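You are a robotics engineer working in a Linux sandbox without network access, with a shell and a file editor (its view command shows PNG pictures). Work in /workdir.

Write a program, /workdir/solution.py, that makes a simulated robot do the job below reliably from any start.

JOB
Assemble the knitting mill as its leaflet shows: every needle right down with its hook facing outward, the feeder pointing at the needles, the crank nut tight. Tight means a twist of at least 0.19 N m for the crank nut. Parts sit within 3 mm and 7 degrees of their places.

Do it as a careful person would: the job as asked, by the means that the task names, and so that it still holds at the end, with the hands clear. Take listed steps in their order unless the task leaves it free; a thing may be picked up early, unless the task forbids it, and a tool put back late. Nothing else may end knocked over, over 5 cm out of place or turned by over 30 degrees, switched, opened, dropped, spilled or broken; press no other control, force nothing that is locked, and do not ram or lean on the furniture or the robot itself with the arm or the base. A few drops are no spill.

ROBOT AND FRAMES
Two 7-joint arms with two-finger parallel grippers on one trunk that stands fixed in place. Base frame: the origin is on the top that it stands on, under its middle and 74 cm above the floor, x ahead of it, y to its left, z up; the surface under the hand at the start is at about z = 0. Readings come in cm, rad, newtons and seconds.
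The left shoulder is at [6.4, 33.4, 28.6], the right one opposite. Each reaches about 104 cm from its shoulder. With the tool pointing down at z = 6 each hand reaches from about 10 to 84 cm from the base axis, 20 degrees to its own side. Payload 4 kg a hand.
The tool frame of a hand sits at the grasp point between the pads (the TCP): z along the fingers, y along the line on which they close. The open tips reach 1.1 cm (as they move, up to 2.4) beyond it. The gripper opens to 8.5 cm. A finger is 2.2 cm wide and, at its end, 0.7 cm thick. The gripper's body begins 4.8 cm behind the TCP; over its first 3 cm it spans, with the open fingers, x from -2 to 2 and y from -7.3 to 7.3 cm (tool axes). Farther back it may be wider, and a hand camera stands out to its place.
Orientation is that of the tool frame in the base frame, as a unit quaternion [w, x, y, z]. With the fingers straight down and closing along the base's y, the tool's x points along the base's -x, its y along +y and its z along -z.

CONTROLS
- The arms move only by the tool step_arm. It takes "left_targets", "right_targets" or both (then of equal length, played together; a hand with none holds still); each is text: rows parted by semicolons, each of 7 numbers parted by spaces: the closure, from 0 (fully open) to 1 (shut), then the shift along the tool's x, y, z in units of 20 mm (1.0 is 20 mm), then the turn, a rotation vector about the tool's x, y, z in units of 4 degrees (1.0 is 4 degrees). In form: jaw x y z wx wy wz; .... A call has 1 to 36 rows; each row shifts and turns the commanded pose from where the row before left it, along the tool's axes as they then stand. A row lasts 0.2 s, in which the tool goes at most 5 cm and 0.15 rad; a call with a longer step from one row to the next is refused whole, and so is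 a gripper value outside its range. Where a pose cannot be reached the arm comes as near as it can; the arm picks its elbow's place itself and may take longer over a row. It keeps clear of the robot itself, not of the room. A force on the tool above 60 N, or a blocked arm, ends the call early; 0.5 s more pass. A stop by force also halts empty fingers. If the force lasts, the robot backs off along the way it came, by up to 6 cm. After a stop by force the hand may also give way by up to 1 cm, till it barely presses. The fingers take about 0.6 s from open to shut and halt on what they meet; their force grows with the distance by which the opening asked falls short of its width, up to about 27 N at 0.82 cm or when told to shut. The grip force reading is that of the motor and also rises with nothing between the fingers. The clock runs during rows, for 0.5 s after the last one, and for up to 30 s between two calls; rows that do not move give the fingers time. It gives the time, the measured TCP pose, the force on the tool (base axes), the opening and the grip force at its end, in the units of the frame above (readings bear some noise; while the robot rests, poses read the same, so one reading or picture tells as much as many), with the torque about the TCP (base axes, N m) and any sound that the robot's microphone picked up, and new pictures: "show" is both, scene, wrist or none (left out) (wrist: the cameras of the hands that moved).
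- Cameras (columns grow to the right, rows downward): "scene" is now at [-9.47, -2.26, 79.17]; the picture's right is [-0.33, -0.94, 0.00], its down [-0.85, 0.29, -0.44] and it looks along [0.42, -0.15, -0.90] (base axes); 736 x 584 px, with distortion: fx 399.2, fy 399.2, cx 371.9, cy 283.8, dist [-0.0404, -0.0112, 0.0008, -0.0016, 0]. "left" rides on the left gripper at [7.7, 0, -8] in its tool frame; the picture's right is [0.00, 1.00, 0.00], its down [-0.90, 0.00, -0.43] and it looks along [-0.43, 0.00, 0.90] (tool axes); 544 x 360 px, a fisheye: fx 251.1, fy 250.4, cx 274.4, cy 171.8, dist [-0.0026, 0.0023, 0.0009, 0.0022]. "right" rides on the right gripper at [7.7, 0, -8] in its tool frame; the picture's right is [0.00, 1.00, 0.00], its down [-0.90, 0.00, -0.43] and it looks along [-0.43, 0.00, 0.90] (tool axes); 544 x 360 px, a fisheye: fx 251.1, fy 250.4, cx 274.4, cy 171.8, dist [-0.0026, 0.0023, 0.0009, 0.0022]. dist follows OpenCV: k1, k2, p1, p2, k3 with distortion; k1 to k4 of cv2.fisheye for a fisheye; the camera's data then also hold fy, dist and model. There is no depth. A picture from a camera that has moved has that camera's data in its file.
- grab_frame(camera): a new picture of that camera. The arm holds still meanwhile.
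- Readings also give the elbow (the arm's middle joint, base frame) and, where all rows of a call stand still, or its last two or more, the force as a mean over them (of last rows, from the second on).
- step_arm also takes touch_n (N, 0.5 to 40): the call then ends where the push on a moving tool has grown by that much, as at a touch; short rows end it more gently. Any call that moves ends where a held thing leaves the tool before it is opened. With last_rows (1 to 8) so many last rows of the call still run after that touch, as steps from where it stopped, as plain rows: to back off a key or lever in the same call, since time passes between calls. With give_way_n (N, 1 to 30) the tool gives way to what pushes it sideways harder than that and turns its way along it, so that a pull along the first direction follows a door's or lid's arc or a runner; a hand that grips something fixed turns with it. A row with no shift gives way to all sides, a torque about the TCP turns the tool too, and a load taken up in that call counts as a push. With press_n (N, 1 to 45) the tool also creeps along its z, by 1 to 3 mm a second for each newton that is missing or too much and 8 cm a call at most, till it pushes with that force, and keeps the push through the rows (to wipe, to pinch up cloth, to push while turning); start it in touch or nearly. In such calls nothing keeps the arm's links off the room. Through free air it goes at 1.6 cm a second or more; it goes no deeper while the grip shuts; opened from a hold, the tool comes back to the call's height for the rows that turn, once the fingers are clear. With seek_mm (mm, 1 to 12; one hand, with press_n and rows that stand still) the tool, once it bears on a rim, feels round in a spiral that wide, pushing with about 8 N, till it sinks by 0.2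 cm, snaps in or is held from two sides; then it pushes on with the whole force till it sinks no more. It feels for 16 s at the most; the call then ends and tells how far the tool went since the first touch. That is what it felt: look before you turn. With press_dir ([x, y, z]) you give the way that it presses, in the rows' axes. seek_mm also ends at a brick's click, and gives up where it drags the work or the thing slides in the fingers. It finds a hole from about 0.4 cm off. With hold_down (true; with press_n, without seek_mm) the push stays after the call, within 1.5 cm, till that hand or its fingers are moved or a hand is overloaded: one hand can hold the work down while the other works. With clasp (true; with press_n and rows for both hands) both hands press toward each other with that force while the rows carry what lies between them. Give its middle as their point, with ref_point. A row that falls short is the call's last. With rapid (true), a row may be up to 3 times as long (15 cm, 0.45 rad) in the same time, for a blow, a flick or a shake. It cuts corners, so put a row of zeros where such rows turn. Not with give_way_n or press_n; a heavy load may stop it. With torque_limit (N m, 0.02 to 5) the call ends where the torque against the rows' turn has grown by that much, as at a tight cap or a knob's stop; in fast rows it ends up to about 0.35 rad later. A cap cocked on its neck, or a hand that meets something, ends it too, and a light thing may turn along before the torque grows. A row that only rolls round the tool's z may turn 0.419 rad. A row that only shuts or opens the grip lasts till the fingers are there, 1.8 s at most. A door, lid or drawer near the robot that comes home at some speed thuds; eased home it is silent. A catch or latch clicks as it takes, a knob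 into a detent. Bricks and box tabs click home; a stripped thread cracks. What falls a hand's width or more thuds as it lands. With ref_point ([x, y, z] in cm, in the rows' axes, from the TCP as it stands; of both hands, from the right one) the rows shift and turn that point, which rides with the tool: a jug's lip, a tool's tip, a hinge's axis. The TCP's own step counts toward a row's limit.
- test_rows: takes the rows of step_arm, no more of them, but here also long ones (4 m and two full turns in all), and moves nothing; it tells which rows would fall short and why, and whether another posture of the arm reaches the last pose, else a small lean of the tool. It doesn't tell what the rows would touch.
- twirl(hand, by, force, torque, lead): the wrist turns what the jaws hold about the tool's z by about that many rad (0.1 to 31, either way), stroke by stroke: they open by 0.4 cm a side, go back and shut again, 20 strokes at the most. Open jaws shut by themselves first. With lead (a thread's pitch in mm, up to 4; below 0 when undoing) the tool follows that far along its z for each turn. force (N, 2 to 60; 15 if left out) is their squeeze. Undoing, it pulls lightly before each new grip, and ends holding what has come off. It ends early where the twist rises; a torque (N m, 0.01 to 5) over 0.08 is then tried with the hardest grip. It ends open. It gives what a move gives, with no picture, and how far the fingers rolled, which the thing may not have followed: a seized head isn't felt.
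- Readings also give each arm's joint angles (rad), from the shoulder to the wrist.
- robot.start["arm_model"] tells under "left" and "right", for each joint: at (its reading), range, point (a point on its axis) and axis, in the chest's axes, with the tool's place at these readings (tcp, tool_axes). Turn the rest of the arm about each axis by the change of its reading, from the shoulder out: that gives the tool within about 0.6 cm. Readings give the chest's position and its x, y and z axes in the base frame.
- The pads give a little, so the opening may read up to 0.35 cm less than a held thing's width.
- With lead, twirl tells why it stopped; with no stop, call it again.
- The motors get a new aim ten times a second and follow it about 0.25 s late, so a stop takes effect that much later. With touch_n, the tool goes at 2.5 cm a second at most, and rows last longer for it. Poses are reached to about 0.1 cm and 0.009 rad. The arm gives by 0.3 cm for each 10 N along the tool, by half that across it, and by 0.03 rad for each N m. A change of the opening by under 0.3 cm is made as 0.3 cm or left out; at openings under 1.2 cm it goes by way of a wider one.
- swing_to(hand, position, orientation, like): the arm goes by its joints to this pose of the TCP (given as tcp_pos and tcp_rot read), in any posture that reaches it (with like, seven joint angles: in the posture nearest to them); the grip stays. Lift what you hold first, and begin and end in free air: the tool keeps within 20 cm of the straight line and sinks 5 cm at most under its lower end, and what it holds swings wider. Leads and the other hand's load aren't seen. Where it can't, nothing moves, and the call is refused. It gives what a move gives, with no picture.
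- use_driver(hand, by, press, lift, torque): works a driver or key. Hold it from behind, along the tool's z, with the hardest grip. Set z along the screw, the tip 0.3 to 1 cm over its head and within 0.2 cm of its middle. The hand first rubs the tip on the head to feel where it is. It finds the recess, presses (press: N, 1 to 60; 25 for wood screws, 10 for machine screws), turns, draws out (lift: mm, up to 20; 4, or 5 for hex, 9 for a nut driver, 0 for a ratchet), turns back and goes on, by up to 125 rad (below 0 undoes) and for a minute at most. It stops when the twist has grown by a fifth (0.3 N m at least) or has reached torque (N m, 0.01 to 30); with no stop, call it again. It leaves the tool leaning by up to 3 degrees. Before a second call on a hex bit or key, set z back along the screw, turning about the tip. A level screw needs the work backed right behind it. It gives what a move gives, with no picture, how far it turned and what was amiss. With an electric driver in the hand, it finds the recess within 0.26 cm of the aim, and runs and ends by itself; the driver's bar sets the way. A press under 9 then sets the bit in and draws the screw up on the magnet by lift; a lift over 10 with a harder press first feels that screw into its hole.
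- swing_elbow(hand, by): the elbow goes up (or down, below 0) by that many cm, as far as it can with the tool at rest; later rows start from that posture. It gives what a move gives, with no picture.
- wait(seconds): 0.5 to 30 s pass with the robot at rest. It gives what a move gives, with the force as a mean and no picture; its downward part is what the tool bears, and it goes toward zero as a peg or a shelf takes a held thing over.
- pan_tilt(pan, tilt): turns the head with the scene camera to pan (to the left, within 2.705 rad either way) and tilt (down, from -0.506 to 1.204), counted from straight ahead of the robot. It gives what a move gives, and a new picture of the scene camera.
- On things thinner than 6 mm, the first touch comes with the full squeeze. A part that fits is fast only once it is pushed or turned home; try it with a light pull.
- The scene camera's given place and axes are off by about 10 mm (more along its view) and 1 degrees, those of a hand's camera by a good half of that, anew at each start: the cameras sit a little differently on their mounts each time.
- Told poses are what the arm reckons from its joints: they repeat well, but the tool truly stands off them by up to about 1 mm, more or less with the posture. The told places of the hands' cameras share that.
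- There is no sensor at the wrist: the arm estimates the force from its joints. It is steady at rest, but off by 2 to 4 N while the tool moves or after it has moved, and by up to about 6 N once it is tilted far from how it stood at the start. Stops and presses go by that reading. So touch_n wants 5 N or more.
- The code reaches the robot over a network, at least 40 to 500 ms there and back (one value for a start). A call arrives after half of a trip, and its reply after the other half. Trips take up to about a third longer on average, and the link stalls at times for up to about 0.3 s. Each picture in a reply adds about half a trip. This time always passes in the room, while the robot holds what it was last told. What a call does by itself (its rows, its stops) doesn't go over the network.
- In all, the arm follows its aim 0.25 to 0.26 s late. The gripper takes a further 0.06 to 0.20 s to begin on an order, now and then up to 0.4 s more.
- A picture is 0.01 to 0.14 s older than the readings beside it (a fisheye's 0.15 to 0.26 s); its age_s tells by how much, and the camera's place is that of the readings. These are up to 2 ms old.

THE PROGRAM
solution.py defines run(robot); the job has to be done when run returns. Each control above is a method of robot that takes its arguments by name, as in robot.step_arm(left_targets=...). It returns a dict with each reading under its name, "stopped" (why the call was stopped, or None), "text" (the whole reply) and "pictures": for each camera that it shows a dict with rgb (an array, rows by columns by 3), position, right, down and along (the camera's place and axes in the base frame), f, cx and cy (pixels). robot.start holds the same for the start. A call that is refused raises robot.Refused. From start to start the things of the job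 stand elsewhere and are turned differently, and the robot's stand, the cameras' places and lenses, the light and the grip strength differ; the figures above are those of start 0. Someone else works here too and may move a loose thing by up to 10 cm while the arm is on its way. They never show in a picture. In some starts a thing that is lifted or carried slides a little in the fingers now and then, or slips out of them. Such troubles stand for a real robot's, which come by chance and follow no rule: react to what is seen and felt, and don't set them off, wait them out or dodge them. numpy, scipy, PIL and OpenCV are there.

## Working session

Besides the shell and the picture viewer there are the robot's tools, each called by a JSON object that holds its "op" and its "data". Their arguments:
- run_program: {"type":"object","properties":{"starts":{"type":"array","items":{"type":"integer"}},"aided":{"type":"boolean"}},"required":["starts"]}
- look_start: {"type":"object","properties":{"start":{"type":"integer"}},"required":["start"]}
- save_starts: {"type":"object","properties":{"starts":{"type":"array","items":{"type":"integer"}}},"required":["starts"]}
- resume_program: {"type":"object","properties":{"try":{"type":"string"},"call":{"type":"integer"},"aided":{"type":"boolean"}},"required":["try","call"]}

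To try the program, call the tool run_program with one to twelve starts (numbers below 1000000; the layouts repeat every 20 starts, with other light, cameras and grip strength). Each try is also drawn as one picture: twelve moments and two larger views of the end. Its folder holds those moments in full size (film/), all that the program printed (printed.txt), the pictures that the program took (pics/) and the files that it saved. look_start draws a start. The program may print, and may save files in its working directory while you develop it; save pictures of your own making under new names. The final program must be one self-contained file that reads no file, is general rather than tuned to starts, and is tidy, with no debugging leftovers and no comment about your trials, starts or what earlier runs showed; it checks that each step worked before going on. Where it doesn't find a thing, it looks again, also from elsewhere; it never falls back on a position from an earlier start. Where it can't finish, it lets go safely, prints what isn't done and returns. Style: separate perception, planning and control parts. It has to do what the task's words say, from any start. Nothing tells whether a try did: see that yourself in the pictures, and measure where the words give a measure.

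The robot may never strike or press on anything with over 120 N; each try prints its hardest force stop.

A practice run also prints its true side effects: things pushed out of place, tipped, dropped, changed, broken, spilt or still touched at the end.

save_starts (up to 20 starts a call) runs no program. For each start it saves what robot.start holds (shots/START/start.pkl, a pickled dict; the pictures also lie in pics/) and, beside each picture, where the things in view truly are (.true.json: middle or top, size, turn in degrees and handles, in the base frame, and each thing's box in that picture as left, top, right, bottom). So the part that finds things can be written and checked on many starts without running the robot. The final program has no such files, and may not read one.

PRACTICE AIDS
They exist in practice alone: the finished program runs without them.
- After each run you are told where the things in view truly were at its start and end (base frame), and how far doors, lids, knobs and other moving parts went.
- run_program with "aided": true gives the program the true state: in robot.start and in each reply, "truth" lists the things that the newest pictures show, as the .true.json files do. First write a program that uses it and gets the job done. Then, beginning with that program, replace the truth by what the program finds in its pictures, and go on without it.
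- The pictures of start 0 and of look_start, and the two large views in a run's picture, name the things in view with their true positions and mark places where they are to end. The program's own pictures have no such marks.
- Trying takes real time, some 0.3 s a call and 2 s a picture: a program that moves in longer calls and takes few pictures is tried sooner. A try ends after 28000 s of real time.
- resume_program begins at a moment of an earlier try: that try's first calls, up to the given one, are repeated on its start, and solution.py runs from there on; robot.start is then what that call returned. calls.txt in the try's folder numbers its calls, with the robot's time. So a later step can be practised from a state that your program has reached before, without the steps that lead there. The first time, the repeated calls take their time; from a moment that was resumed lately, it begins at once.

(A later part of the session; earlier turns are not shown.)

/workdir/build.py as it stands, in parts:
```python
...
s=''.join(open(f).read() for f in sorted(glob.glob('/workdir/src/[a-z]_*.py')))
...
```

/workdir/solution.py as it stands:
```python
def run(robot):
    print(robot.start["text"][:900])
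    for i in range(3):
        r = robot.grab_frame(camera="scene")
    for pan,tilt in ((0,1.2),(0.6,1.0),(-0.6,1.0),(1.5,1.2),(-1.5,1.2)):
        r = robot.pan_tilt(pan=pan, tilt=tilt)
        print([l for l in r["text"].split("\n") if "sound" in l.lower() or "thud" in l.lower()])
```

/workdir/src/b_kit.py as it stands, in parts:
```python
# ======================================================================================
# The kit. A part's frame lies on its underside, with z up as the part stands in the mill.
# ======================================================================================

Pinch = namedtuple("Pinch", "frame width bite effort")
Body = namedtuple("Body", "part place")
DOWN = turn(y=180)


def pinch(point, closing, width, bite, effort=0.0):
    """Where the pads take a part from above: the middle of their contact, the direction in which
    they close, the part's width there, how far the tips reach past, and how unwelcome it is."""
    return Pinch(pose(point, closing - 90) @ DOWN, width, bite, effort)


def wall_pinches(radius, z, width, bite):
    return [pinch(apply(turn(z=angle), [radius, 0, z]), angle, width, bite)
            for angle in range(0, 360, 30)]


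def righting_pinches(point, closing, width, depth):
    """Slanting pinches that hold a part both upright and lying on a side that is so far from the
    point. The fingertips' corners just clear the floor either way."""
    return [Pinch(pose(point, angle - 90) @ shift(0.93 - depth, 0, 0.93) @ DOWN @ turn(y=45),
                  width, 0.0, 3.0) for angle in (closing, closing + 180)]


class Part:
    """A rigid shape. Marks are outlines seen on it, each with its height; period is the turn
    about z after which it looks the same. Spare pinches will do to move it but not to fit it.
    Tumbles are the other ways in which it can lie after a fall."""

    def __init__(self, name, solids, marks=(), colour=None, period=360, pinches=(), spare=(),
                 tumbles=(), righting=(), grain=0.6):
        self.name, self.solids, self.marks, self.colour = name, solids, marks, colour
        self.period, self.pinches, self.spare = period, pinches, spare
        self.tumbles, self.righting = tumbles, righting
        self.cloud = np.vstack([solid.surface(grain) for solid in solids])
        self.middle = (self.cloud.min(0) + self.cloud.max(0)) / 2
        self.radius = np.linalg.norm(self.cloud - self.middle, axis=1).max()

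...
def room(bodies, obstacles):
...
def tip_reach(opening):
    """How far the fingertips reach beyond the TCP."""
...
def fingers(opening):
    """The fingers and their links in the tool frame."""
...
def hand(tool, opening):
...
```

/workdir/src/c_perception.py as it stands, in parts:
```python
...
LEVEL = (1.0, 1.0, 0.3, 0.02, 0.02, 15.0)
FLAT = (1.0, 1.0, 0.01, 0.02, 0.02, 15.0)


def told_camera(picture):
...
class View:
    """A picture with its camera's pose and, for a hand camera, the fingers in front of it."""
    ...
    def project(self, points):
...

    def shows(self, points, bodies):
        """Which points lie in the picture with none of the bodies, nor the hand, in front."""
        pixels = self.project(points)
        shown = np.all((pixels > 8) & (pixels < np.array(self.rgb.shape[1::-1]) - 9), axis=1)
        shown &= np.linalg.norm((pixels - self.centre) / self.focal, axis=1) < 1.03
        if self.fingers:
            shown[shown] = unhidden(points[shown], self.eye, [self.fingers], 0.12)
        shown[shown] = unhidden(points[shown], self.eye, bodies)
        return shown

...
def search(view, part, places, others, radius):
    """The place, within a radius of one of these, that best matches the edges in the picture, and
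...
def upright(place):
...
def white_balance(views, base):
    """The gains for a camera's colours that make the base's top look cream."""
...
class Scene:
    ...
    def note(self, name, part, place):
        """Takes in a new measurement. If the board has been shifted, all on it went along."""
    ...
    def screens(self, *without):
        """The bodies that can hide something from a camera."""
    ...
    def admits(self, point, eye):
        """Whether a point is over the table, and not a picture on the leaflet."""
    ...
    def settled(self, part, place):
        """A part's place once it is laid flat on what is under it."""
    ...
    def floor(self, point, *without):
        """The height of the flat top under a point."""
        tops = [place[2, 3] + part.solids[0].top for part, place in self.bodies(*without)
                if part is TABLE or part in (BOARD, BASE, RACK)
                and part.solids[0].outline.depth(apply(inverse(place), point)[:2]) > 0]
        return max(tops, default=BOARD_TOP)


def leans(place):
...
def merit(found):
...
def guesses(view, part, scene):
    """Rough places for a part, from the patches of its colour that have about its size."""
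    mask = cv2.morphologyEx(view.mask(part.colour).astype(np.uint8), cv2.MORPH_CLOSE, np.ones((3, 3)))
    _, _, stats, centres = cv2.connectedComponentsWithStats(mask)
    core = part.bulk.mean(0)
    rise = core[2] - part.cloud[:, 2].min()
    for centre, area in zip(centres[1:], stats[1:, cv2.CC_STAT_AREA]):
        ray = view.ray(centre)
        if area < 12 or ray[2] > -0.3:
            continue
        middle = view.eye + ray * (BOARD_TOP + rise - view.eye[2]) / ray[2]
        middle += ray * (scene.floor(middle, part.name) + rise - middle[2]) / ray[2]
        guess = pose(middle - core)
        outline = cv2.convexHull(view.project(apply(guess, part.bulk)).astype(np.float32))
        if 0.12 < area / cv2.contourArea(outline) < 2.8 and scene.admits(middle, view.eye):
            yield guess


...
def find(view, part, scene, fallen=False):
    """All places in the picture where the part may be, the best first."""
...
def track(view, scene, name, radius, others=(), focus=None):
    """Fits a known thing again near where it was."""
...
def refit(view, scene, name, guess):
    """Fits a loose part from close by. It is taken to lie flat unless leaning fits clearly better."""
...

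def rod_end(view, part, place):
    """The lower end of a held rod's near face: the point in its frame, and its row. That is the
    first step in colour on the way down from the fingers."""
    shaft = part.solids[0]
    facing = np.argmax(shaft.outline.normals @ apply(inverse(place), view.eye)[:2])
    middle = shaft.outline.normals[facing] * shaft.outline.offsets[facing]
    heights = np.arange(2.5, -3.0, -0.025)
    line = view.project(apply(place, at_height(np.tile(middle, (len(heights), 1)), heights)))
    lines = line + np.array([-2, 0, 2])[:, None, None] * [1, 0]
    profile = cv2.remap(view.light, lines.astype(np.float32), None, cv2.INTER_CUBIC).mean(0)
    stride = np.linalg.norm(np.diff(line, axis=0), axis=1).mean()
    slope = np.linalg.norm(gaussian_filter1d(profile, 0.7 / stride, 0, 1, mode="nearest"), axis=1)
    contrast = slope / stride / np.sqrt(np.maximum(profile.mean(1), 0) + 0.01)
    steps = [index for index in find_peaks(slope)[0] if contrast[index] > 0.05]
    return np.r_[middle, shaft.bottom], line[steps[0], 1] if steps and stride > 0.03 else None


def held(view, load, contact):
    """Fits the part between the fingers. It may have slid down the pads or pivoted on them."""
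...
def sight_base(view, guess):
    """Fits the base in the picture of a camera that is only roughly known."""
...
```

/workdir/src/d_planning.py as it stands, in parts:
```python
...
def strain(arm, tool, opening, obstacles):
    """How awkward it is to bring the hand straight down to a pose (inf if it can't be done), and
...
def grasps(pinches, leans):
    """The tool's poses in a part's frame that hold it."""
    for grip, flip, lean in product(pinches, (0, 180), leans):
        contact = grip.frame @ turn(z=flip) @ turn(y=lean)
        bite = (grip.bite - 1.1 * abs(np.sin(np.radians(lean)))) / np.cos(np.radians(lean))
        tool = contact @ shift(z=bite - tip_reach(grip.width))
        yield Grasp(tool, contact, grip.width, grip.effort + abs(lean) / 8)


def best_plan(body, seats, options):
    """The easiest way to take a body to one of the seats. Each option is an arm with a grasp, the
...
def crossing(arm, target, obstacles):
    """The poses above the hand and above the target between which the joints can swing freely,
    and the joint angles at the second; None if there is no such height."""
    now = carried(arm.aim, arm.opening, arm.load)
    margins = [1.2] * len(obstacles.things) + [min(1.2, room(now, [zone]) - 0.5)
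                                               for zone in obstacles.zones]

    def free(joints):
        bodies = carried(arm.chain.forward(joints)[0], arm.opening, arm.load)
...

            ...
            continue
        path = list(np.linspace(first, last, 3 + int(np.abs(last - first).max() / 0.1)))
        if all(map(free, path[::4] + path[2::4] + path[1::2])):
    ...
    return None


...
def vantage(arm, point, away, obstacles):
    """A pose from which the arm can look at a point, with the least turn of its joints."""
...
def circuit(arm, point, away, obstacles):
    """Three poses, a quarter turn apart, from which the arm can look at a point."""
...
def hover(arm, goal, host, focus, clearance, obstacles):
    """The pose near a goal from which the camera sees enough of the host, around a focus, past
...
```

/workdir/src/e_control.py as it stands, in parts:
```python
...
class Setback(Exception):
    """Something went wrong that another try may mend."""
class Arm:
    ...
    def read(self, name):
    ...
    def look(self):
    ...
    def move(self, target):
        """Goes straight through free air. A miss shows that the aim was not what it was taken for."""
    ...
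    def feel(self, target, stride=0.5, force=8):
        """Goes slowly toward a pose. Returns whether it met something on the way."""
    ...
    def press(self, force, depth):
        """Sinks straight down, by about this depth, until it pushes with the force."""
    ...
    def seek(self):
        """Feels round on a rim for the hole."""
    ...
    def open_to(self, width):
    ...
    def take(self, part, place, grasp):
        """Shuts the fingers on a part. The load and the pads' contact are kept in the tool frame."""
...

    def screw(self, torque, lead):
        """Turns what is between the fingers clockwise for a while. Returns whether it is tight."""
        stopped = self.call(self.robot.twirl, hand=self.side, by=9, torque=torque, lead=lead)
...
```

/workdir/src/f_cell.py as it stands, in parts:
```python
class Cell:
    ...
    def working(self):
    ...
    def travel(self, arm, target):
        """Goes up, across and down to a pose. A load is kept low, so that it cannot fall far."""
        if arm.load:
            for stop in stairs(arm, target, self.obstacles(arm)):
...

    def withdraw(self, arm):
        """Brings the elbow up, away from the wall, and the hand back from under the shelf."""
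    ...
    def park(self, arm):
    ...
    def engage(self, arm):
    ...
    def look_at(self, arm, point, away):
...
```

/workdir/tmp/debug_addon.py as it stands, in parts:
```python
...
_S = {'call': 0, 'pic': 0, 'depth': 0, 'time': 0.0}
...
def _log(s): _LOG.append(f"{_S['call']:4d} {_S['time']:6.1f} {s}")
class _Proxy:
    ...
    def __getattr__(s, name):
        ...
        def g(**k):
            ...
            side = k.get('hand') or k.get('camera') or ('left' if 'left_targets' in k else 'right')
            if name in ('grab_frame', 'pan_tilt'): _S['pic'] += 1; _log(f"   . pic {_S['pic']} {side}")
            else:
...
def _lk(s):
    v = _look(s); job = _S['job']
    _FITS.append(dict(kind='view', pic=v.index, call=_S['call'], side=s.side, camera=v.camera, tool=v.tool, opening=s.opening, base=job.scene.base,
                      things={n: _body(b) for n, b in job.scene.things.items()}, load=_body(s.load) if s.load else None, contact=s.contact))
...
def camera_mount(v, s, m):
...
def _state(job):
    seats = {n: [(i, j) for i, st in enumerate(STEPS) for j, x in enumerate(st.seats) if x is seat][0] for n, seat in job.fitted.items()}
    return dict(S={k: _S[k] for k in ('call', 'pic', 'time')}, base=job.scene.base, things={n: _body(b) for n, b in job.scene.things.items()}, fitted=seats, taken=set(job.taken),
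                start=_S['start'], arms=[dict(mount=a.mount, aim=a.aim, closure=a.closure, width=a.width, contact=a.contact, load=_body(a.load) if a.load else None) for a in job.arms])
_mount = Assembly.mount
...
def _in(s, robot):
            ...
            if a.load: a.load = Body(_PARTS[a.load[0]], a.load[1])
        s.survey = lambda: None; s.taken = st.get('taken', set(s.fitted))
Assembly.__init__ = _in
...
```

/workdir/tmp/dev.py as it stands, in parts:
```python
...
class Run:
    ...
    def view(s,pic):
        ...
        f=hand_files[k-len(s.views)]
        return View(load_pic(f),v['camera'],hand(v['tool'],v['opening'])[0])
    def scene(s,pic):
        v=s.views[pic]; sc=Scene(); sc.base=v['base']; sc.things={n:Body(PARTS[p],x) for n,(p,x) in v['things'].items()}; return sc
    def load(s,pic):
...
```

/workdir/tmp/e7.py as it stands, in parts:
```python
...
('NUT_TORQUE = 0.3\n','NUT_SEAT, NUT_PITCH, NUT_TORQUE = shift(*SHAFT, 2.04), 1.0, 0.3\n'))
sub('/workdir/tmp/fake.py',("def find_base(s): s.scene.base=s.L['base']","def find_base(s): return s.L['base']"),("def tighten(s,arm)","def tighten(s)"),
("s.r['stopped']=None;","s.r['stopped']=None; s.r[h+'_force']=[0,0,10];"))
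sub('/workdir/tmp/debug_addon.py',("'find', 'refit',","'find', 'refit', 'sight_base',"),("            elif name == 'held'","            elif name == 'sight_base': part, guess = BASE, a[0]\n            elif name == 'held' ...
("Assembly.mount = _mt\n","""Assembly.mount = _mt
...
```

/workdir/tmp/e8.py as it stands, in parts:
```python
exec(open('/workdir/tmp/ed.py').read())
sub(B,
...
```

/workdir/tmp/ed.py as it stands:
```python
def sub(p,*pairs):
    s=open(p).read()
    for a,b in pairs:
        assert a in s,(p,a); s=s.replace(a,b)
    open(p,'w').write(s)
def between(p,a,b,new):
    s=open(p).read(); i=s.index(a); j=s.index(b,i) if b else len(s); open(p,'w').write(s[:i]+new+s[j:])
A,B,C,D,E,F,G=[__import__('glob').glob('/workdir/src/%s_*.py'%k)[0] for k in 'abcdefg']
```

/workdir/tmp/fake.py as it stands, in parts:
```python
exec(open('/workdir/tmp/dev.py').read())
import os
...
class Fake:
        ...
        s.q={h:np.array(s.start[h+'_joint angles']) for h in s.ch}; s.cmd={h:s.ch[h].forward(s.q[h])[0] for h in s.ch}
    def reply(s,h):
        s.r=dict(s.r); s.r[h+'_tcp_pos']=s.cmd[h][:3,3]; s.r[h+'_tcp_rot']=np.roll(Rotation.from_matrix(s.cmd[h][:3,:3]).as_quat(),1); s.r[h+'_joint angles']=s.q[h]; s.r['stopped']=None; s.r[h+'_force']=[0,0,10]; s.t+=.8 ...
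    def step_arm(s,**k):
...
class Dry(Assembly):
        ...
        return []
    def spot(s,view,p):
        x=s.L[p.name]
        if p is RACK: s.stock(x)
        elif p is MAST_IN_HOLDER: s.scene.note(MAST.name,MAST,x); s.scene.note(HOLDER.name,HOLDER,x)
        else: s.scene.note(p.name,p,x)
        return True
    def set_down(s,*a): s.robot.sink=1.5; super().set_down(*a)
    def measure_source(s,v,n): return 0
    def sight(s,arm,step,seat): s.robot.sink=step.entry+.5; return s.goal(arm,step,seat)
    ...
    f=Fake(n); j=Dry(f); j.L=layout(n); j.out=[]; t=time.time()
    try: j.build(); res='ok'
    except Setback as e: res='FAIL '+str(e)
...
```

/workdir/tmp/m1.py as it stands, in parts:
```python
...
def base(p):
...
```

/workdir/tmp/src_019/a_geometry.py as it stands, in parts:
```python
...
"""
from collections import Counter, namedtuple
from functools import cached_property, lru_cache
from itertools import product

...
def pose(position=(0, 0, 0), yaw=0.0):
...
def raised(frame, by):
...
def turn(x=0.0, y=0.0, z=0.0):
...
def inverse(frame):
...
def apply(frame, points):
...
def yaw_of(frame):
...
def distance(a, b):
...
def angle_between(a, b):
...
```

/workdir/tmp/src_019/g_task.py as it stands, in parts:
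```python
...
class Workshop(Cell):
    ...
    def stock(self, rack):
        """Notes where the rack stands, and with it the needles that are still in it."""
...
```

```bash
cd /workdir && cat > tmp/e9.py <<'E'
exec(open('/workdir/tmp/ed.py').read())
sub(A,('from collections import Counter, namedtuple\n','from collections import Counter, namedtuple\nfrom contextlib import suppress\n'))
sub(C,
('''        middle = view.eye + ray * (BOARD_TOP + rise - view.eye[2]) / ray[2]
        middle += ray * (scene.floor(middle, part.name) + rise - middle[2]) / ray[2]
        guess = pose(middle - core)
        outline = cv2.convexHull(view.project(apply(guess, part.bulk)).astype(np.float32))
        if 0.12 < area / cv2.contourArea(outline) < 2.8 and scene.admits(middle, view.eye):
            yield guess
''','''        floors = {scene.floor(view.meet(ray, z + rise), part.name) for z in (BOARD_TOP, 4, 6)}
        for middle in (view.meet(ray, floor + rise) for floor in floors):
            guess = pose(middle - core)
            outline = cv2.convexHull(view.project(apply(guess, part.bulk)).astype(np.float32))
            if 0.12 < area / cv2.contourArea(outline) < 2.8 and scene.admits(middle, view.eye):
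                yield guess
'''),
('''    def shows(self''','''    def meet(self, ray, z):
        """Where a ray comes down to a height."""
        return self.eye + ray * (z - self.eye[2]) / ray[2]

    def shows(self'''),
('''                if part is TABLE or part in (BOARD, BASE, RACK)
''','''                if part is TABLE or part in (BOARD, BASE, RACK, CRANK) and upright(place)
'''),
('''def rod_end(''','''def seated(view, scene, name):
    """Whether the picture shows a part in the place where it was put."""
    part, place = scene[name]
    found = fit(view, part, place, scene.screens(name), (0.1, 0.1, 0.5, 2, 2, 3), place)
    miss = found.place[:3, 3] - place[:3, 3]
    return found.quality > 0.4 and np.linalg.norm(miss[:2]) < 0.3 and miss[2] < 0.6


def rod_end('''))
sub(E,('''    def screw(self, torque, lead):
''','''    def level(self, z):
        """Points the tool straight down at a height, without rolling it."""
        self.move(pose((*self.aim[:2, 3], z), yaw_of(self.aim @ DOWN)) @ DOWN)

    def screw(self, torque, lead):
'''))
open(G,'w').write('''# ======================================================================================
# The job
# ======================================================================================

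# Seats are given in the host's frame. So far above its seat a part meets its guide (entry), and is
# surely inside it (caught).
Step = namedtuple("Step", "part host seats entry caught")
NEEDLES = [f"needle {number}" for number in range(1, 13)]
LOOSE = (RACK, CYLINDER, RING, CRANK, FEEDER, NUT, MAST_IN_HOLDER)
STORES = {NEEDLE: RACK, MAST: MAST_IN_HOLDER}
LEANS = (0, -10, 10, -20, 20, -30, 30)
NUT_PITCH, NUT_TORQUE = 1.0, 0.3  # mm, N m
TRIES = 4
# The head's pans and tilts, and points in the base's frame for the hands, to look for a thing.
GLANCES = [(0, 1.1), (0.4, 1.0), (-0.4, 1.0), (0, 0.8)]
LOOKOUTS = [(x, y, -3) for x in (6, -10) for y in (-30, -12, 8, 28)]
# Offsets in the tool's axes for further tries at a narrow hole.
NUDGES = [(0, 0), (0, 0), (0.08, 0), (-0.08, 0), (0, 0.08), (0, -0.08), (0.17, 0), (-0.17, 0)]


def turned(position, step):
    return [pose(position, yaw) for yaw in range(0, 360, step)]


STEPS = [Step(RING, BASE, turned((0, 0, 0), 30), 0.42, 0.25),
         Step(CYLINDER, BASE, turned((0, 0, 0.6), 90), 1.85, 1.0),
         Step(CRANK, BASE, [pose((*SHAFT, 0.84), 180)], 2.55, 0.6),
         Step(NUT, CRANK, turned((0, 0, 1.66), 30), 0.85, 0.4),
         *[Step(NEEDLE, CYLINDER, SLOTS, 3.5, 2.0)] * len(SLOTS),
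         Step(MAST, BASE, turned((*SOCKET, 0), 90), 1.8, 1.0),
         Step(FEEDER, MAST, turned((0, 0, 8.5), 90), 1.3, 0.7)]


class Workshop(Cell):
    """Keeps track of where the things are."""

    def __init__(self, robot):
        super().__init__(robot)
        self.taken = set()

    def head_views(self):
        """Pictures from the head as it stands, and then turned in other ways."""
        for glance in (None, *GLANCES):
            reply = (self.robot.pan_tilt(pan=glance[0], tilt=glance[1]) if glance
                     else self.robot.grab_frame(camera="scene"))
            yield View(reply["pictures"]["scene"], told_camera(reply["pictures"]["scene"]))

    def find_base(self):
        """Finds the base with the head. That camera's place is off mostly along its view."""
        for view in self.head_views():
            found = find(view, BASE, self.scene)
            if found and found[0].quality > 0.55:
                place, along = found[0].place, view.camera[:3, 2]
                return pose(along * (BOARD_TOP + BASE_HEIGHT - place[2, 3]) / along[2]) @ place
        raise Setback("the mill's base is nowhere to be seen")

    def calibrate(self, arm):
        """Finds how the camera sits on the hand by looking at the base from three sides."""
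        views = []
        for tool in circuit(arm, apply(self.scene.base, BASE.middle), 24, self.obstacles(arm)):
            self.travel(arm, tool)
            views.append(arm.look())
        fits = [sight_base(view, self.scene.base) for view in views]
        if len(fits) < 3 or min(found.quality for found in fits) < 0.45:
            raise Setback(f"the {arm.side} camera cannot make out the base")
        sightings = [found.place for found in fits]
        mount, self.scene.base, misfit = camera_mount(views, sightings, arm.mount)
        if misfit > 5:
            raise Setback(f"the {arm.side} camera's views do not agree")
        arm.mount, arm.gains = mount, white_balance(views, self.scene.base)
        for view in views:
            view.camera, view.gains = view.tool @ mount, arm.gains
        return views

    def survey(self):
        if self.scene.base is None:
            self.scene.base = self.find_base()
        self.scene.things = {UNSEEN.name: Body(UNSEEN, self.scene.base)}
        for arm in self.arms:
            self.withdraw(arm)
        views = []
        for arm, side in zip(self.arms[::-1], (-1, 1)):
            self.engage(arm)
            views += self.calibrate(arm)
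            views.append(self.look_at(arm, apply(self.scene.base, (3, 17 * side, -3)), 38))
        del self.scene.things[UNSEEN.name]
        for part in [part for part in LOOSE if not self.spot(views, part, part.name)]:
            self.locate(part, part.name)

    def register(self, name, part, place):
        """Notes a thing's place. The rack and the holder bring along the rods that are in them."""
        if part is RACK:
            place = place @ turn(z=180 * round(yaw_of(inverse(self.scene.base) @ place) / 180))
            name = RACK.name
            for needle, hole in zip(NEEDLES, RACK_HOLES):
                if needle not in self.taken:
                    self.scene.note(needle, NEEDLE, place @ hole)
        elif part is MAST_IN_HOLDER:
            self.scene.note(MAST.name, MAST, place)
            name, part = HOLDER.name, HOLDER
        self.scene.note(name, part, place)

    def forget(self, name):
        """Drops a thing from the scene; a rod that was not yet taken goes with its whole store."""
        names = [name]
        if name not in self.taken and name in (*NEEDLES, MAST.name):
            names = [RACK.name, *(set(NEEDLES) - self.taken)] if name in NEEDLES else [name, HOLDER.name]
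        for each in names:
            self.scene.things.pop(each, None)

    def spot(self, views, part, name):
        """Notes the part's best place in the views. Returns whether it is in any."""
        found = max((each for view in views for each in find(view, part, self.scene, name in self.taken)),
                    key=merit, default=None)
        if found is None or merit(found) < (0.72 if part is RACK else 0.45):
            return False
        self.register(name, part, found.place if leans(found.place)
                      else self.scene.settled(part, found.place))
        return True

    def leads(self, part):
        """Where to look for a missing part: under the hand that is out, wherever the head sees its
        colour, and then all over the board."""
        here = np.r_[self.working().aim[:2, 3], BOARD_TOP]
        yield here
        self.park(self.working())
        points = []
        for view in self.head_views():
            view.gains = white_balance([view], self.scene.base)
            for guess in guesses(view, part, self.scene):
                point = apply(guess, part.middle)
                if all(np.linalg.norm(point - other) > 8 for other in points):
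                    points.append(point)
        for group in (points, apply(self.scene.base, LOOKOUTS)):
            yield from sorted(group, key=lambda point: np.linalg.norm(point - here))[:8]

    def locate(self, part, name):
        if name not in self.taken:
            part = STORES.get(part, part)
        for point in self.leads(part):
            able = [arm for arm in self.arms
                    if vantage(arm, point, 28, self.obstacles(arm, parked=True)) is not None]
            if able:
                arm = min(able, key=lambda arm: np.linalg.norm(arm.aim[:3, 3] - point))
                self.engage(arm)
                if self.spot([self.look_at(arm, point, 28)], part, name):
                    return
        raise Setback(f"the {part.name} is nowhere to be seen")

    def measure_source(self, view, name):
        """Measures a part that is about to be taken. Returns how far it is from where it was."""
        part, before = self.scene[name]
        store = None if name in self.taken else STORES.get(part)
        if store is RACK:
            found = track(view, self.scene, RACK.name, 0.8, focus=before[:3, 3])
            place = found.place @ RACK_HOLES[NEEDLES.index(name)]
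            needle = fit(view, part, place, self.scene.screens(name), FIRM)
            found = found._replace(quality=(found.quality + needle.quality) / 2)
        elif store is MAST_IN_HOLDER:
            others = self.scene.screens(name, HOLDER.name)
            found = fit(view, store, search(view, store, [before], others, 0.8)[0], others, FLAT)
        else:
            found = refit(view, self.scene, name, before)
            if found.quality < 0.6:
                elsewhere = find(view, part, self.scene, name in self.taken)
                found = max([found, *(refit(view, self.scene, name, other.place)
                                      for other in elsewhere[:3])], key=merit)
        if found.quality < 0.45:
            self.forget(name)
            raise Setback(f"the {name} is not where it was")
        self.register(name, store or part, found.place)
        after = self.scene[name].place
        return distance(before, after) + angle_between(before, after) / 15


class Assembly(Workshop):
    def __init__(self, robot):
        super().__init__(robot)
        self.fitted, self.nut_tight = {}, False
        self.current, self.choice, self.mishaps = None, None, Counter()

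    def free_seats(self, step):
        host = self.scene[step.host.name].place
        if step.host is MAST:
            inward = self.scene.base[:3, 3] - host[:3, 3]
            return [max(step.seats, key=lambda seat: (host @ seat)[:3, 0] @ inward)]
        return [seat for seat in step.seats
                if not any(seat is taken for taken in self.fitted.values())]

    def interim(self, name, part):
        """A step that puts a part out of the way: a rod into its store, anything else where the
        board is clear."""
        if part is NEEDLE:
            return Step(part, RACK, [RACK_HOLES[NEEDLES.index(name)]], 1.95, 1.0)
        if part is MAST:
            return Step(part, HOLDER, turned((0, 0, 0), 90), 1.8, 1.0)
        others = self.scene.screens(name)
        seats = [seat for x, y in product(range(-8, 13, 5), range(-37, 32, 6))
                 for seat in turned((x, y, -BASE_HEIGHT), 90)]
        rooms = [room([Body(part, self.scene.base @ seat)], others) for seat in seats]
        clear = [seat for seat, free in zip(seats, rooms) if free > 0.9 * max(rooms)]
        return Step(part, BOARD, clear, 0, 0.5)

    def next_name(self, step):
        """A needle that has gone astray comes first. Then come those nearest to a shoulder, while
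        the cylinder is still open."""
        def rank(name):
            if name in self.taken or name not in self.scene.things:
                return 0
            return min(np.linalg.norm(self.scene[name].place[:2, 3] - arm.chain.shoulder[:2])
                       for arm in self.arms)

        if step.part is not NEEDLE:
            return step.part.name
        return min((name for name in NEEDLES if name not in self.fitted), key=rank)

    def plan_leg(self, name, leg, choices):
        """Changing hands, and grasps that have gone wrong before, cost extra."""
        seats, host = self.free_seats(leg), self.scene[leg.host.name].place
        options = []
        for arm in self.arms:
            obstacles = self.obstacles(arm, name, parked=True)
            change = 0.0 if arm is self.working() else 0.7
            options += [(grasp.effort + change + 1.5 * self.mishaps[name, arm, grasp.tool.tobytes()],
                         arm, grasp, obstacles) for grasp in choices]
        plan = best_plan(self.scene[name], [host @ seat for seat in seats], options)
        return plan and (plan.arm, plan.grasp, leg, seats[plan.seat])

    def plan(self, name, step):
        """The arm, grasp, leg and seat for a part's next trip. Where no grasp serves both the
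        part's place and its seat, that is a trip to an interim place."""
        part = step.part
        usual = grasps(part.pinches, (0,) if part is NUT else LEANS)
        spare = grasps([*part.pinches, *part.spare], LEANS)
        if not upright(self.scene[name].place):
            usual, spare = [], grasps(part.righting, (0,))
        plan = (self.plan_leg(name, step, usual)
                or self.plan_leg(name, self.interim(name, part), spare))
        if plan is None:
            raise Setback(f"neither hand can take the {name}")
        return plan

    def fetch(self, name, step):
        """Takes a part. It is looked at from above and again between the open fingers."""
        for _ in range(5):
            arm, grasp, leg, seat = self.plan(name, step)
            self.choice = name, arm, grasp.tool.tobytes()
            self.engage(arm)
            self.travel(arm, raised(self.scene[name].place @ grasp.tool, 6))
            arm.open_to(grasp.width + TAKING_GAP)
            if self.measure_source(arm.look(), name) > 1.0:
                continue
            tool = self.scene[name].place @ grasp.tool
            arm.move(raised(tool, 4))
            if not arm.feel(tool) and self.measure_source(arm.look(), name) < 0.5:
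                arm.take(*self.scene[name], grasp)
                self.taken.add(name)
                self.forget(name)
                return arm, leg, seat
            arm.move(raised(tool, 6))
        raise Setback(f"the fingers do not get round the {name}")

    def sight(self, arm, step, seat):
        """Measures the load and its host in one picture. Returns the tool's pose at the seat."""
        view, host = arm.look(), step.host.name
        found = held(view, arm.load, arm.contact)
        if found.quality < 0.3:
            raise Setback(f"the {step.part.name} cannot be made out in the fingers")
        arm.load = Body(step.part, inverse(view.tool) @ found.place)
        focus = (self.scene[host].place @ seat)[:3, 3]
        measured = track(view, self.scene, host, 0.5, [Body(step.part, found.place)], focus)
        if measured.quality < 0.35:
            raise Setback(f"the {host} is not where it was")
        self.register(host, step.host, measured.place)
        return self.goal(arm, step, seat)

    def goal(self, arm, step, seat):
        return self.scene[step.host.name].place @ seat @ inverse(arm.load.place)

    def insert(self, arm, step, seat):
        """Lowers the load into its seat. A rod would pivot in the fingers if it were rubbed round
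        on the rim, so it is lifted and set down anew instead."""
        host = self.scene[step.host.name]
        focus = (host.place @ seat)[:3, 3] + step.entry * UP
        self.travel(arm, hover(arm, self.goal(arm, step, seat), host, focus, step.entry + 1.3,
                               self.obstacles(arm)))
        for nudge in NUDGES if step.part in RODS else NUDGES[:3]:
            goal = self.sight(arm, step, seat)
            start = pose(goal[:3, :2] @ nudge) @ raised(goal, step.entry + 0.5)
            if np.linalg.norm(start[:2, 3] - arm.aim[:2, 3]) > 0.8:
                arm.move(raised(start, max(arm.aim[2, 3] - start[2, 3], 0)))
            arm.move(start)
            arm.press(10, step.entry + 0.5)
            short = arm.measured[2, 3] - goal[2, 3]
            if short > step.caught and step.part not in RODS:
                arm.seek()
                short = arm.measured[2, 3] - goal[2, 3]
            if 0.25 < short < step.entry - 0.3:
                arm.press(20, short)
                short = arm.measured[2, 3] - goal[2, 3]
            if short < step.caught:
                return
            if short > step.entry - 0.3:
                rim = raised(arm.measured @ arm.load.place, step.entry - short)
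                arm.load = Body(step.part, inverse(arm.measured) @ rim)
            arm.move(raised(goal, max(short, step.entry) + 1.0))
        raise Setback(f"the {step.part.name} will not go in")

    def deliver(self, arm, name, step, seat):
        """Brings the load to a seat and lets go of it there."""
        if step.host is BOARD:
            self.travel(arm, raised(self.goal(arm, step, seat), 2))
            arm.press(6, 2)
        else:
            self.insert(arm, step, seat)
        arm.open_to(arm.width + RELEASING_GAP)
        self.scene.note(name, step.part, self.scene[step.host.name].place @ seat)
        if step.host in (RACK, HOLDER):
            self.taken.remove(name)
        arm.move(raised(arm.aim, 6))

    def inspect(self, arm, name):
        """Checks that a part sits in its place, if need be with a second look from elsewhere."""
        part, place = self.scene[name]
        if not (seated(arm.look(), self.scene, name)
                or seated(self.look_at(arm, apply(place, part.middle), 26), self.scene, name)):
            self.forget(name)
            raise Setback(f"the {name} does not sit in its place")

    def mount(self, step):
        name = self.current = self.next_name(step)
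        for _ in range(3):
            if name not in self.scene.things:
                self.locate(step.part, name)
            arm, leg, seat = self.fetch(name, step)
            self.deliver(arm, name, leg, seat)
            if leg is step:
                self.inspect(arm, name)
                self.fitted[name] = seat
                return
        raise Setback(f"the {name} cannot be taken in a way that suits its seat")

    def tighten(self):
        """Screws the nut down with the hand that is above it. The fingertips are brought back to
        just above the crank between the rounds."""
        arm, grip = self.working(), NUT.pinches[0]
        if not self.nut_tight:
            crank = self.scene[CRANK.name].place
            height = crank[2, 3] + CRANK.solids[0].top + 0.35 + tip_reach(grip.width)
            tool = pose((*crank[:2, 3], height), yaw_of(arm.aim @ DOWN)) @ DOWN
            arm.open_to(grip.width + TAKING_GAP)
            arm.move(raised(tool, 3))
            if arm.feel(tool):
                raise Setback("the fingers do not get round the crank nut")
            for _ in range(10):
                arm.level(height)
                self.nut_tight = arm.screw(NUT_TORQUE, NUT_PITCH)
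                if self.nut_tight:
                    break
            else:
                raise Setback("the crank nut does not become tight")
        arm.move(raised(arm.aim, 6))

    def stow(self, arm):
        """Puts the load down in the nearest place out of the way that the arm can manage."""
        leg, obstacles = self.interim(self.current, arm.load.part), self.obstacles(arm)
        for seat in sorted(leg.seats, key=lambda seat: distance(arm.aim, self.goal(arm, leg, seat))):
            if strain(arm, self.goal(arm, leg, seat), arm.width + RELEASING_GAP, obstacles)[0] < 4:
                return self.deliver(arm, self.current, leg, seat)
        raise Setback(f"there is no place for the {self.current}")

    def recover(self):
        """Frees the working hand and lifts it clear."""
        arm = self.working()
        self.mishaps[self.choice] += 1
        if arm.load:
            self.stow(arm)
        arm.move(raised(arm.aim, max(BOARD_TOP + 17 - arm.aim[2, 3], 0)))

    def persist(self, action, *arguments):
        for attempt in range(1, TRIES + 1):
            try:
                if attempt > 1:
                    self.recover()
                return action(*arguments)
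            except Setback as setback:
                if attempt == TRIES:
                    raise
                print(f"Trying again: {setback}.")

    def build(self):
        self.persist(self.survey)
        for step in STEPS[len(self.fitted):]:
            self.persist(self.mount, step)
            if step.part is NUT:
                self.persist(self.tighten)

    def let_go(self, arm):
        """Lowers the load until it rests on something, and opens."""
        if arm.load:
            arm.feel(raised(arm.aim, -arm.aim[2, 3]))
            arm.open_to(arm.width + RELEASING_GAP)
            arm.move(raised(arm.aim, 8))

    def retire(self):
        """Empties both hands and takes them clear of the mill."""
        if self.scene.base is None:
            return
        arm = self.working()
        for action in (self.stow, self.let_go):
            with suppress(Setback):
                if arm.load:
                    action(arm)
        with suppress(Setback):
            self.persist(self.park, arm)

    def left_to_do(self):
        missing = Counter(step.part.name for step in STEPS[len(self.fitted):])
        jobs = [f"fit {count} x {name}" for name, count in missing.items()]
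        return jobs + ([] if self.nut_tight else ["tighten the crank nut"])


def run(robot):
    assembly = Assembly(robot)
    try:
        assembly.build()
        print("The knitting mill is assembled.")
    except Setback as setback:
        print(f"Stopped because {setback}. Not done: {', '.join(assembly.left_to_do())}.")
    assembly.retire()
''')
sub(C,('FLAT = (1.0, 1.0, 0.01, 0.02, 0.02, 15.0)\n','FLAT = (1.0, 1.0, 0.01, 0.02, 0.02, 15.0)\nFIRM = (0.03, 0.03, 0.01, 0.2, 0.2, 0.2)\n'))
sub(D,('''    """The tool's poses in a part's frame that hold it."""
    for grip''','''    """The tool's poses in a part's frame that hold it."""
    found = []
    for grip'''),('''        yield Grasp(tool, contact, grip.width, grip.effort + abs(lean) / 8)
''','''        found.append(Grasp(tool, contact, grip.width, grip.effort + abs(lean) / 8))
    return found
'''))
sub('/workdir/tmp/fake.py',
('''    def spot(s,view,p):
        x=s.L[p.name]
        if p is RACK: s.stock(x)
        elif p is MAST_IN_HOLDER: s.scene.note(MAST.name,MAST,x); s.scene.note(HOLDER.name,HOLDER,x)
        else: s.scene.note(p.name,p,x)
        return True
    def set_down(s,*a): s.robot.sink=1.5; super().set_down(*a)
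''','''    def spot(s,view,p,name):
        s.register(name,p,s.L[p.name]); return True
    def deliver(s,arm,*a):
        s.robot.sink=2; s.robot.trace=[]; t=s.robot.t; super().deliver(arm,*a)
        if 'V' in os.environ: print(a[0],f'{s.robot.t-t:.0f}s',' '.join(s.robot.trace))
'''),
("    def reply(s,h):\n","    trace=[]\n    def reply(s,h):\n        s.trace.append('(%.0f %.0f %.1f)'%tuple(s.cmd[h][:3,3]))\n"),
("try: j.build(); res","try: j.build(); j.retire(); res"))
sub('/workdir/tmp/debug_addon.py',
("taken=set(job.taken),","taken=set(job.taken), tight=job.nut_tight, current=job.current,"),
("s.taken = st.get('taken', set(s.fitted))","s.taken = st.get('taken', set(s.fitted)); s.nut_tight = st.get('tight', len(s.fitted) > 3); s.current = st.get('current')"),
("dict(mount=a.mount,","dict(mount=a.mount, gains=a.gains,"),
("camera=v.camera,","camera=v.camera, gains=s.gains,"),
("_log(f\"   . pic {_S['pic']} {side}\")","_log(f\"   . pic {_S['pic']} {side if name == 'grab_frame' else 'scene'}\")"))
sub('/workdir/tmp/dev.py',("hand(v['tool'],v['opening'])[0])\n    def scene","hand(v['tool'],v['opening'])[0],v.get('gains',1.))\n    def scene"))
E
python tmp/e9.py && V=1 python tmp/fake.py 1 | cut -c1-260
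```

```text
cam ring 25s (38 28 6.5) (36 19 6.5) (36 19 8.5) (32 13 9.5) (32 13 15.5) (21 4 15.5) (21 4 14.4) (21 4 9.4) (21 4 8.6) (21 4 7.7) (21 4 7.7) (21 4 13.7)
needle cylinder 24s (21 28 9.0) (24 19 9.0) (24 19 13.0) (23 13 14.0) (23 13 15.0) (18 3 15.0) (18 3 13.9) (25 -1 13.9) (25 -1 13.1) (25 -1 10.8) (25 -1 10.8) (25 -1 16.8)
crank 22s (41 -10 7.8) (34 -9 8.8) (34 -9 10.8) (27 -9 13.7) (27 -9 10.9) (27 -9 7.9) (27 -9 7.9) (27 -9 13.9)
crank nut 20s (41 -22 5.9) (38 -17 5.9) (38 -17 7.9) (33 -12 8.9) (33 -12 11.9) (27 -9 11.9) (27 -9 11.7) (27 -9 10.9) (27 -9 9.6) (27 -9 9.6) (27 -9 15.6)
needle 1 21s (17 -30 19.2) (26 -6 19.2) (26 -6 20.2) (25 -1 20.2) (25 -1 19.9) (25 -1 19.1) (25 -1 15.1) (25 -1 15.1) (25 -1 21.1)
needle 2 23s (17 -24 17.7) (22 -2 18.7) (22 -2 23.7) (24 2 23.7) (24 2 19.4) (24 2 18.6) (24 2 14.6) (24 2 14.6) (24 2 20.6)
needle 4 20s (22 -30 18.2) (29 -5 19.2) (29 -5 20.2) (28 -1 20.2) (28 -1 19.9) (28 -1 19.1) (28 -1 15.1) (28 -1 15.1) (28 -1 21.1)
needle 3 29s (17 -20 12.4) (19 -15 12.4) (19 -15 17.4) (22 -4 18.4) (22 -4 23.4) (22 4 23.4) (22 4 19.1) (22 4 18.3) (22 4 14.3) (22 4 14.3) (22 4 20.3)
needle 5 21s (21 -25 17.4) (31 -5 18.4) (31 -5 19.4) (31 1 19.4) (31 1 19.1) (31 1 18.3) (31 1 14.3) (31 1 14.3) (31 1 20.3)
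needle 6 25s (21 -20 12.4) (26 -13 13.4) (26 -13 16.4) (29 -5 17.4) (29 -5 23.4) (30 -1 23.4) (30 -1 19.1) (30 -1 18.3) (30 -1 14.3) (30 -1 14.3) (30 -1 20.3)
needle 7 23s (26 -30 18.1) (34 -3 19.1) (34 -3 24.1) (32 4 24.1) (32 4 19.8) (32 4 19.0) (32 4 15.0) (32 4 15.0) (32 4 21.0)
needle 8 27s (26 -25 17.6) (28 -5 18.6) (28 -5 23.6) (23 6 23.6) (23 6 19.3) (23 6 18.5) (23 6 14.5) (23 6 14.5) (23 6 20.5)
needle 9 28s (26 -20 12.6) (28 -15 13.1) (28 -15 16.1) (31 -5 17.6) (31 -5 23.6) (31 6 23.6) (31 6 19.3) (31 6 18.5) (31 6 14.5) (31 6 14.5) (31 6 20.5)
needle 10 26s (30 -30 12.4) (35 -2 17.9) (35 -2 23.9) (30 8 23.9) (30 8 19.1) (30 8 18.3) (30 8 14.3) (30 8 14.3) (30 8 20.3)
needle 11 28s (30 -25 17.4) (33 -3 18.4) (33 -3 23.4) (27 8 23.4) (27 8 19.1) (27 8 18.3) (27 8 14.3) (27 8 14.3) (27 8 20.3)
needle 12 32s (30 -20 12.4) (31 -15 12.4) (31 -15 13.4) (31 -6 13.4) (31 -6 23.4) (25 8 23.4) (25 8 19.1) (25 8 18.3) (25 8 14.3) (25 8 14.3) (25 8 20.3)
feeder mast 20s (41 7 13.0) (36 8 15.0) (36 8 20.0) (27 13 20.0) (27 13 15.3) (27 13 14.5) (27 13 12.2) (27 13 12.2) (27 13 18.2)
yarn feeder 18s (41 -0 10.8) (36 4 15.3) (36 4 18.3) (27 13 20.1) (27 13 17.3) (27 13 15.5) (27 13 15.5) (27 13 21.5)
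1 ok l0 l20 r0 r0 r30e r30 r20e l0 l0 l0 r10e r10 r10 r0 r0 r0 l0 l0 sim 907s cpu 19s 0 []
```

```bash
cd /workdir && cat > tmp/e10.py <<'E'
exec(open('/workdir/tmp/ed.py').read())
sub(D,('int(np.abs(last - first).max() / 0.1)','int(np.abs(last - first).max() / 0.06)'))
sub(F,('''A load is kept low, so that it cannot fall far."""
        if arm.load:''','''A part that would land on its feet is kept low,
        so that it cannot fall far."""
        if arm.load and arm.load.part not in RODS:'''))
sub(G,('''        """Finds the base with the head. That camera's place is off mostly along its view."""
        for view in self.head_views():
''','''        """Finds the base roughly. The cameras' places are off mostly along their views."""
        for view in chain(self.head_views(), map(Arm.look, self.arms)):
'''),('''        if self.scene.base is None:
            self.scene.base = self.find_base()
''',''),('''        self.persist(self.survey)
''','''        self.scene.base = self.find_base()
        self.persist(self.survey)
'''))
sub(A,('from itertools import product','from itertools import chain, product'))
sub('/workdir/tmp/debug_addon.py',('s.survey = lambda: None;','s.survey = lambda: None; s.find_base = lambda: s.scene.base;'))
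E
python tmp/e10.py && python build.py stop=5 && (python tmp/fake.py 0 3 5 | cut -c1-200 & python tmp/fake.py 4 9 13 | cut -c1-200; wait)
```

```text
1902 lines
0 ok l0 l0 r0 r0 r20e r30 r20 r10e r20 r10 r0 r0 r0 r0 r0 r0 r0 r0 sim 861s cpu 21s 0 []
3 ok l0 l0 r0 r0 r20e r20 r20 r10 r10 r0 r0 r0 r0 r0 r0 r0 l0 l0* l0 sim 866s cpu 20s 3 ['rows at limit right (37.33 -26.97 28.87 yaw -161.8 tilt 179.9) [ 1.18  0.03  1.04  1.82 -0.02  1.3   3.  ]']
5 ok l0 l10 l0 l0 l0 l0 l0 l0 l0 l0 l0 r0 l0 l0 l0 l0 l0 l0 sim 861s cpu 20s 0 []
4 ok l0 l20 r0 r0 r30e r30 r20e l0 l0 r10e l0 r10 r10 r0 r0 r0 l0 l0 sim 881s cpu 21s 0 []
9 ok l0 r0 r0 r0 r20e r30 r20 r10e r20 r10 r0 r0 r0 r0 r0 r0 r0 r0 sim 869s cpu 21s 0 []
13 ok l0 l20 r0 r0 r30e r30 r20e l0 l0 r10e l0 r10 r10 r0 r0 r0 l0 l0 sim 897s cpu 23s 0 []
```

{"op": "run_program", "data": {"starts": [141,145,123]}}

```text
start 141: the program ran to its end; ended at 492 s after 143 calls; force stops 0; side effects: none; picture: runs/021_start141/film.png
truly, at the start (base frame, cm): cam ring middle [38.1, 34.7, 2.4], turned 57.0 degrees; needle cylinder middle [19.0, 32.3, 3.9], turned -17.0 degrees; mill needle middle [16.5, -19.9, 5.0], turned -90.0 degrees; mill needle middle [16.5, -24.9, 5.0], turned -90.0 degrees; mill needle middle [16.5, -29.9, 5.0], turned -90.0 degrees; mill needle middle [21.0, -19.9, 5.0], turned -90.0 degrees; mill needle middle [21.0, -24.9, 5.0], turned -90.0 degrees; mill needle middle [21.0, -29.9, 5.0], turned -90.0 degrees; mill needle middle [25.5, -19.9, 5.0], turned -90.0 degrees; mill needle middle [25.5, -24.9, 5.0], turned -90.0 degrees; mill needle middle [25.5, -29.9, 5.0], turned -90.0 degrees; mill needle middle [30.0, -19.9, 5.0], turned -90.0 degrees; mill needle middle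 [30.0, -24.9, 5.0], turned -90.0 degrees; mill needle middle [30.0, -29.9, 5.0], turned -90.0 degrees; feeder mast middle [41.0, 6.6, 6.0], turned -90.0 degrees; yarn feeder middle [41.0, -1.4, 1.7], turned -90.0 degrees
truly, at the end (base frame, cm): cam ring middle [27.0, 3.6, 5.6], turned -29.0 degrees; needle cylinder middle [27.0, 3.6, 7.7], turned -90.0 degrees; mill needle middle [16.5, -19.9, 5.0], turned -90.0 degrees; mill needle middle [16.5, -24.9, 5.0], turned -90.0 degrees; mill needle middle [24.6, -0.6, 10.9], turned -120.0 degrees; mill needle middle [21.0, -19.9, 5.0], turned -90.0 degrees; mill needle middle [21.0, -24.9, 5.0], turned -90.0 degrees; mill needle middle [21.0, -29.9, 5.0], turned -90.0 degrees; mill needle middle [25.5, -19.9, 5.0], turned -90.0 degrees; mill needle middle [25.5, -24.9, 5.0], turned -90.0 degrees; mill needle middle [25.5, -29.9, 5.0], turned -90.0 degrees; mill needle middle [30.0, -19.9, 5.0], turned -90.0 degrees; mill needle middle [30.0, -24.9, 5.0], turned -90.0 degrees; mill needle middle [30.0, -29.9, 5.0], turned -90.0 degrees; feeder mast middle [41.0, 6.6, 6.0], turned -90.0 degrees; yarn feeder middle [41.0, -1.4, 1.7], turned -90.0 degrees
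 143  491.1 END wall 573s cpu 30s fitted 5 setbacks 0

start 145: the program ran to its end; ended at 514 s after 144 calls; force stops 0; side effects: none; picture: runs/021_start145/film.png
truly, at the start (base frame, cm): cam ring middle [41.5, 40.1, 2.4], turned -90.0 degrees; needle cylinder middle [18.3, 45.0, 3.9], turned 29.0 degrees; mill needle middle [21.5, -4.9, 5.0], turned -90.0 degrees; mill needle middle [21.5, -9.9, 5.0], turned -90.0 degrees; mill needle middle [21.5, -14.9, 5.0], turned -90.0 degrees; mill needle middle [26.0, -4.9, 5.0], turned -90.0 degrees; mill needle middle [26.0, -9.9, 5.0], turned -90.0 degrees; mill needle middle [26.0, -14.9, 5.0], turned -90.0 degrees; mill needle middle [30.5, -4.9, 5.0], turned -90.0 degrees; mill needle middle [30.5, -9.9, 5.0], turned -90.0 degrees; mill needle middle [30.5, -14.9, 5.0], turned -90.0 degrees; mill needle middle [35.0, -4.9, 5.0], turned -90.0 degrees; mill needle middle [35.0, -9.9, 5.0], turned -90.0 degrees; mill needle middle [35.0, -14.9, 5.0], turned -90.0 degrees; feeder mast middle [46.0, 21.6, 6.0], turned -90.0 degrees; yarn feeder middle [46.0, 13.5, 1.7], turned -90.0 degrees
truly, at the end (base frame, cm): cam ring middle [31.8, 18.6, 5.6], turned -89.0 degrees; needle cylinder middle [32.0, 18.6, 7.7], turned 0.0 degrees; mill needle middle [21.5, -4.9, 5.0], turned -90.0 degrees; mill needle middle [21.5, -9.9, 5.0], turned -90.0 degrees; mill needle middle [32.0, 13.8, 10.9], turned -90.0 degrees; mill needle middle [26.0, -4.9, 5.0], turned -90.0 degrees; mill needle middle [26.0, -9.9, 5.0], turned -90.0 degrees; mill needle middle [26.0, -14.9, 5.0], turned -90.0 degrees; mill needle middle [30.5, -4.9, 5.0], turned -90.0 degrees; mill needle middle [30.5,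 -9.9, 5.0], turned -90.0 degrees; mill needle middle [30.5, -14.9, 5.0], turned -90.0 degrees; mill needle middle [35.0, -4.9, 5.0], turned -90.0 degrees; mill needle middle [35.0, -9.9, 5.0], turned -90.0 degrees; mill needle middle [35.0, -14.9, 5.0], turned -90.0 degrees; feeder mast middle [46.0, 21.6, 6.0], turned -90.0 degrees; yarn feeder middle [46.0, 13.6, 1.7], turned -90.0 degrees
Trying again: the crank is not where it was.
 144  513.3 END wall 540s cpu 31s fitted 5 setbacks 1

start 123: the program ran to its end; ended at 504 s after 144 calls; force stops 0; side effects: none; picture: runs/021_start123/film.png
truly, at the start (base frame, cm): cam ring middle [41.5, 25.1, 2.4], turned -90.0 degrees; needle cylinder middle [25.7, 23.2, 3.9], turned 165.0 degrees; mill needle middle [21.5, -19.9, 5.0], turned -90.0 degrees; mill needle middle [21.5, -24.9, 5.0], turned -90.0 degrees; mill needle middle [21.5, -29.9, 5.0], turned -90.0 degrees; mill needle middle [26.0, -19.9, 5.0], turned -90.0 degrees; mill needle middle [26.0, -24.9, 5.0], turned -90.0 degrees; mill needle middle [26.0, -29.9, 5.0], turned -90.0 degrees; mill needle middle [30.5, -19.9, 5.0], turned -90.0 degrees; mill needle middle [30.5, -24.9, 5.0], turned -90.0 degrees; mill needle middle [30.5, -29.9, 5.0], turned -90.0 degrees; mill needle middle [35.0, -19.9, 5.0], turned -90.0 degrees; mill needle middle [35.0, -24.9, 5.0], turned -90.0 degrees; mill needle middle [35.0, -29.9, 5.0], turned -90.0 degrees; feeder mast middle [46.0, 6.6, 6.0], turned -90.0 degrees; yarn feeder middle [49.7, 4.5, 1.7], turned -94.0 degrees
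truly, at the end (base frame, cm): cam ring middle [32.1, 3.5, 5.6], turned -154.0 degrees; needle cylinder middle [32.1, 3.6, 7.7], turned -180.0 degrees; mill needle middle [21.5, -19.9, 5.0], turned -90.0 degrees; mill needle middle [21.5, -24.9, 5.0], turned -90.0 degrees; mill needle middle [32.1, -1.2, 10.9], turned -90.0 degrees; mill needle middle [26.0, -19.9, 5.0], turned -90.0 degrees; mill needle middle [26.0, -24.9, 5.0], turned -90.0 degrees; mill needle middle [26.0, -29.9, 5.0], turned -90.0 degrees; mill needle middle [30.5, -19.9, 5.0], turned -90.0 degrees; mill needle middle [30.5, -24.9, 5.0], turned -90.0 degrees; mill needle middle [30.5, -29.9, 5.0], turned -90.0 degrees; mill needle middle [35.0, -19.9, 5.0], turned -90.0 degrees; mill needle middle [35.0, -24.9, 5.0], turned -90.0 degrees; mill needle middle [35.0, -29.9, 5.0], turned -90.0 degrees; feeder mast middle [46.0, 6.6, 6.0], turned -90.0 degrees; yarn feeder middle [49.7, 4.4, 1.7], turned -94.0 degrees
Trying again: the crank slipped out of the fingers.
 144  503.3 END wall 600s cpu 34s fitted 5 setbacks 1
```

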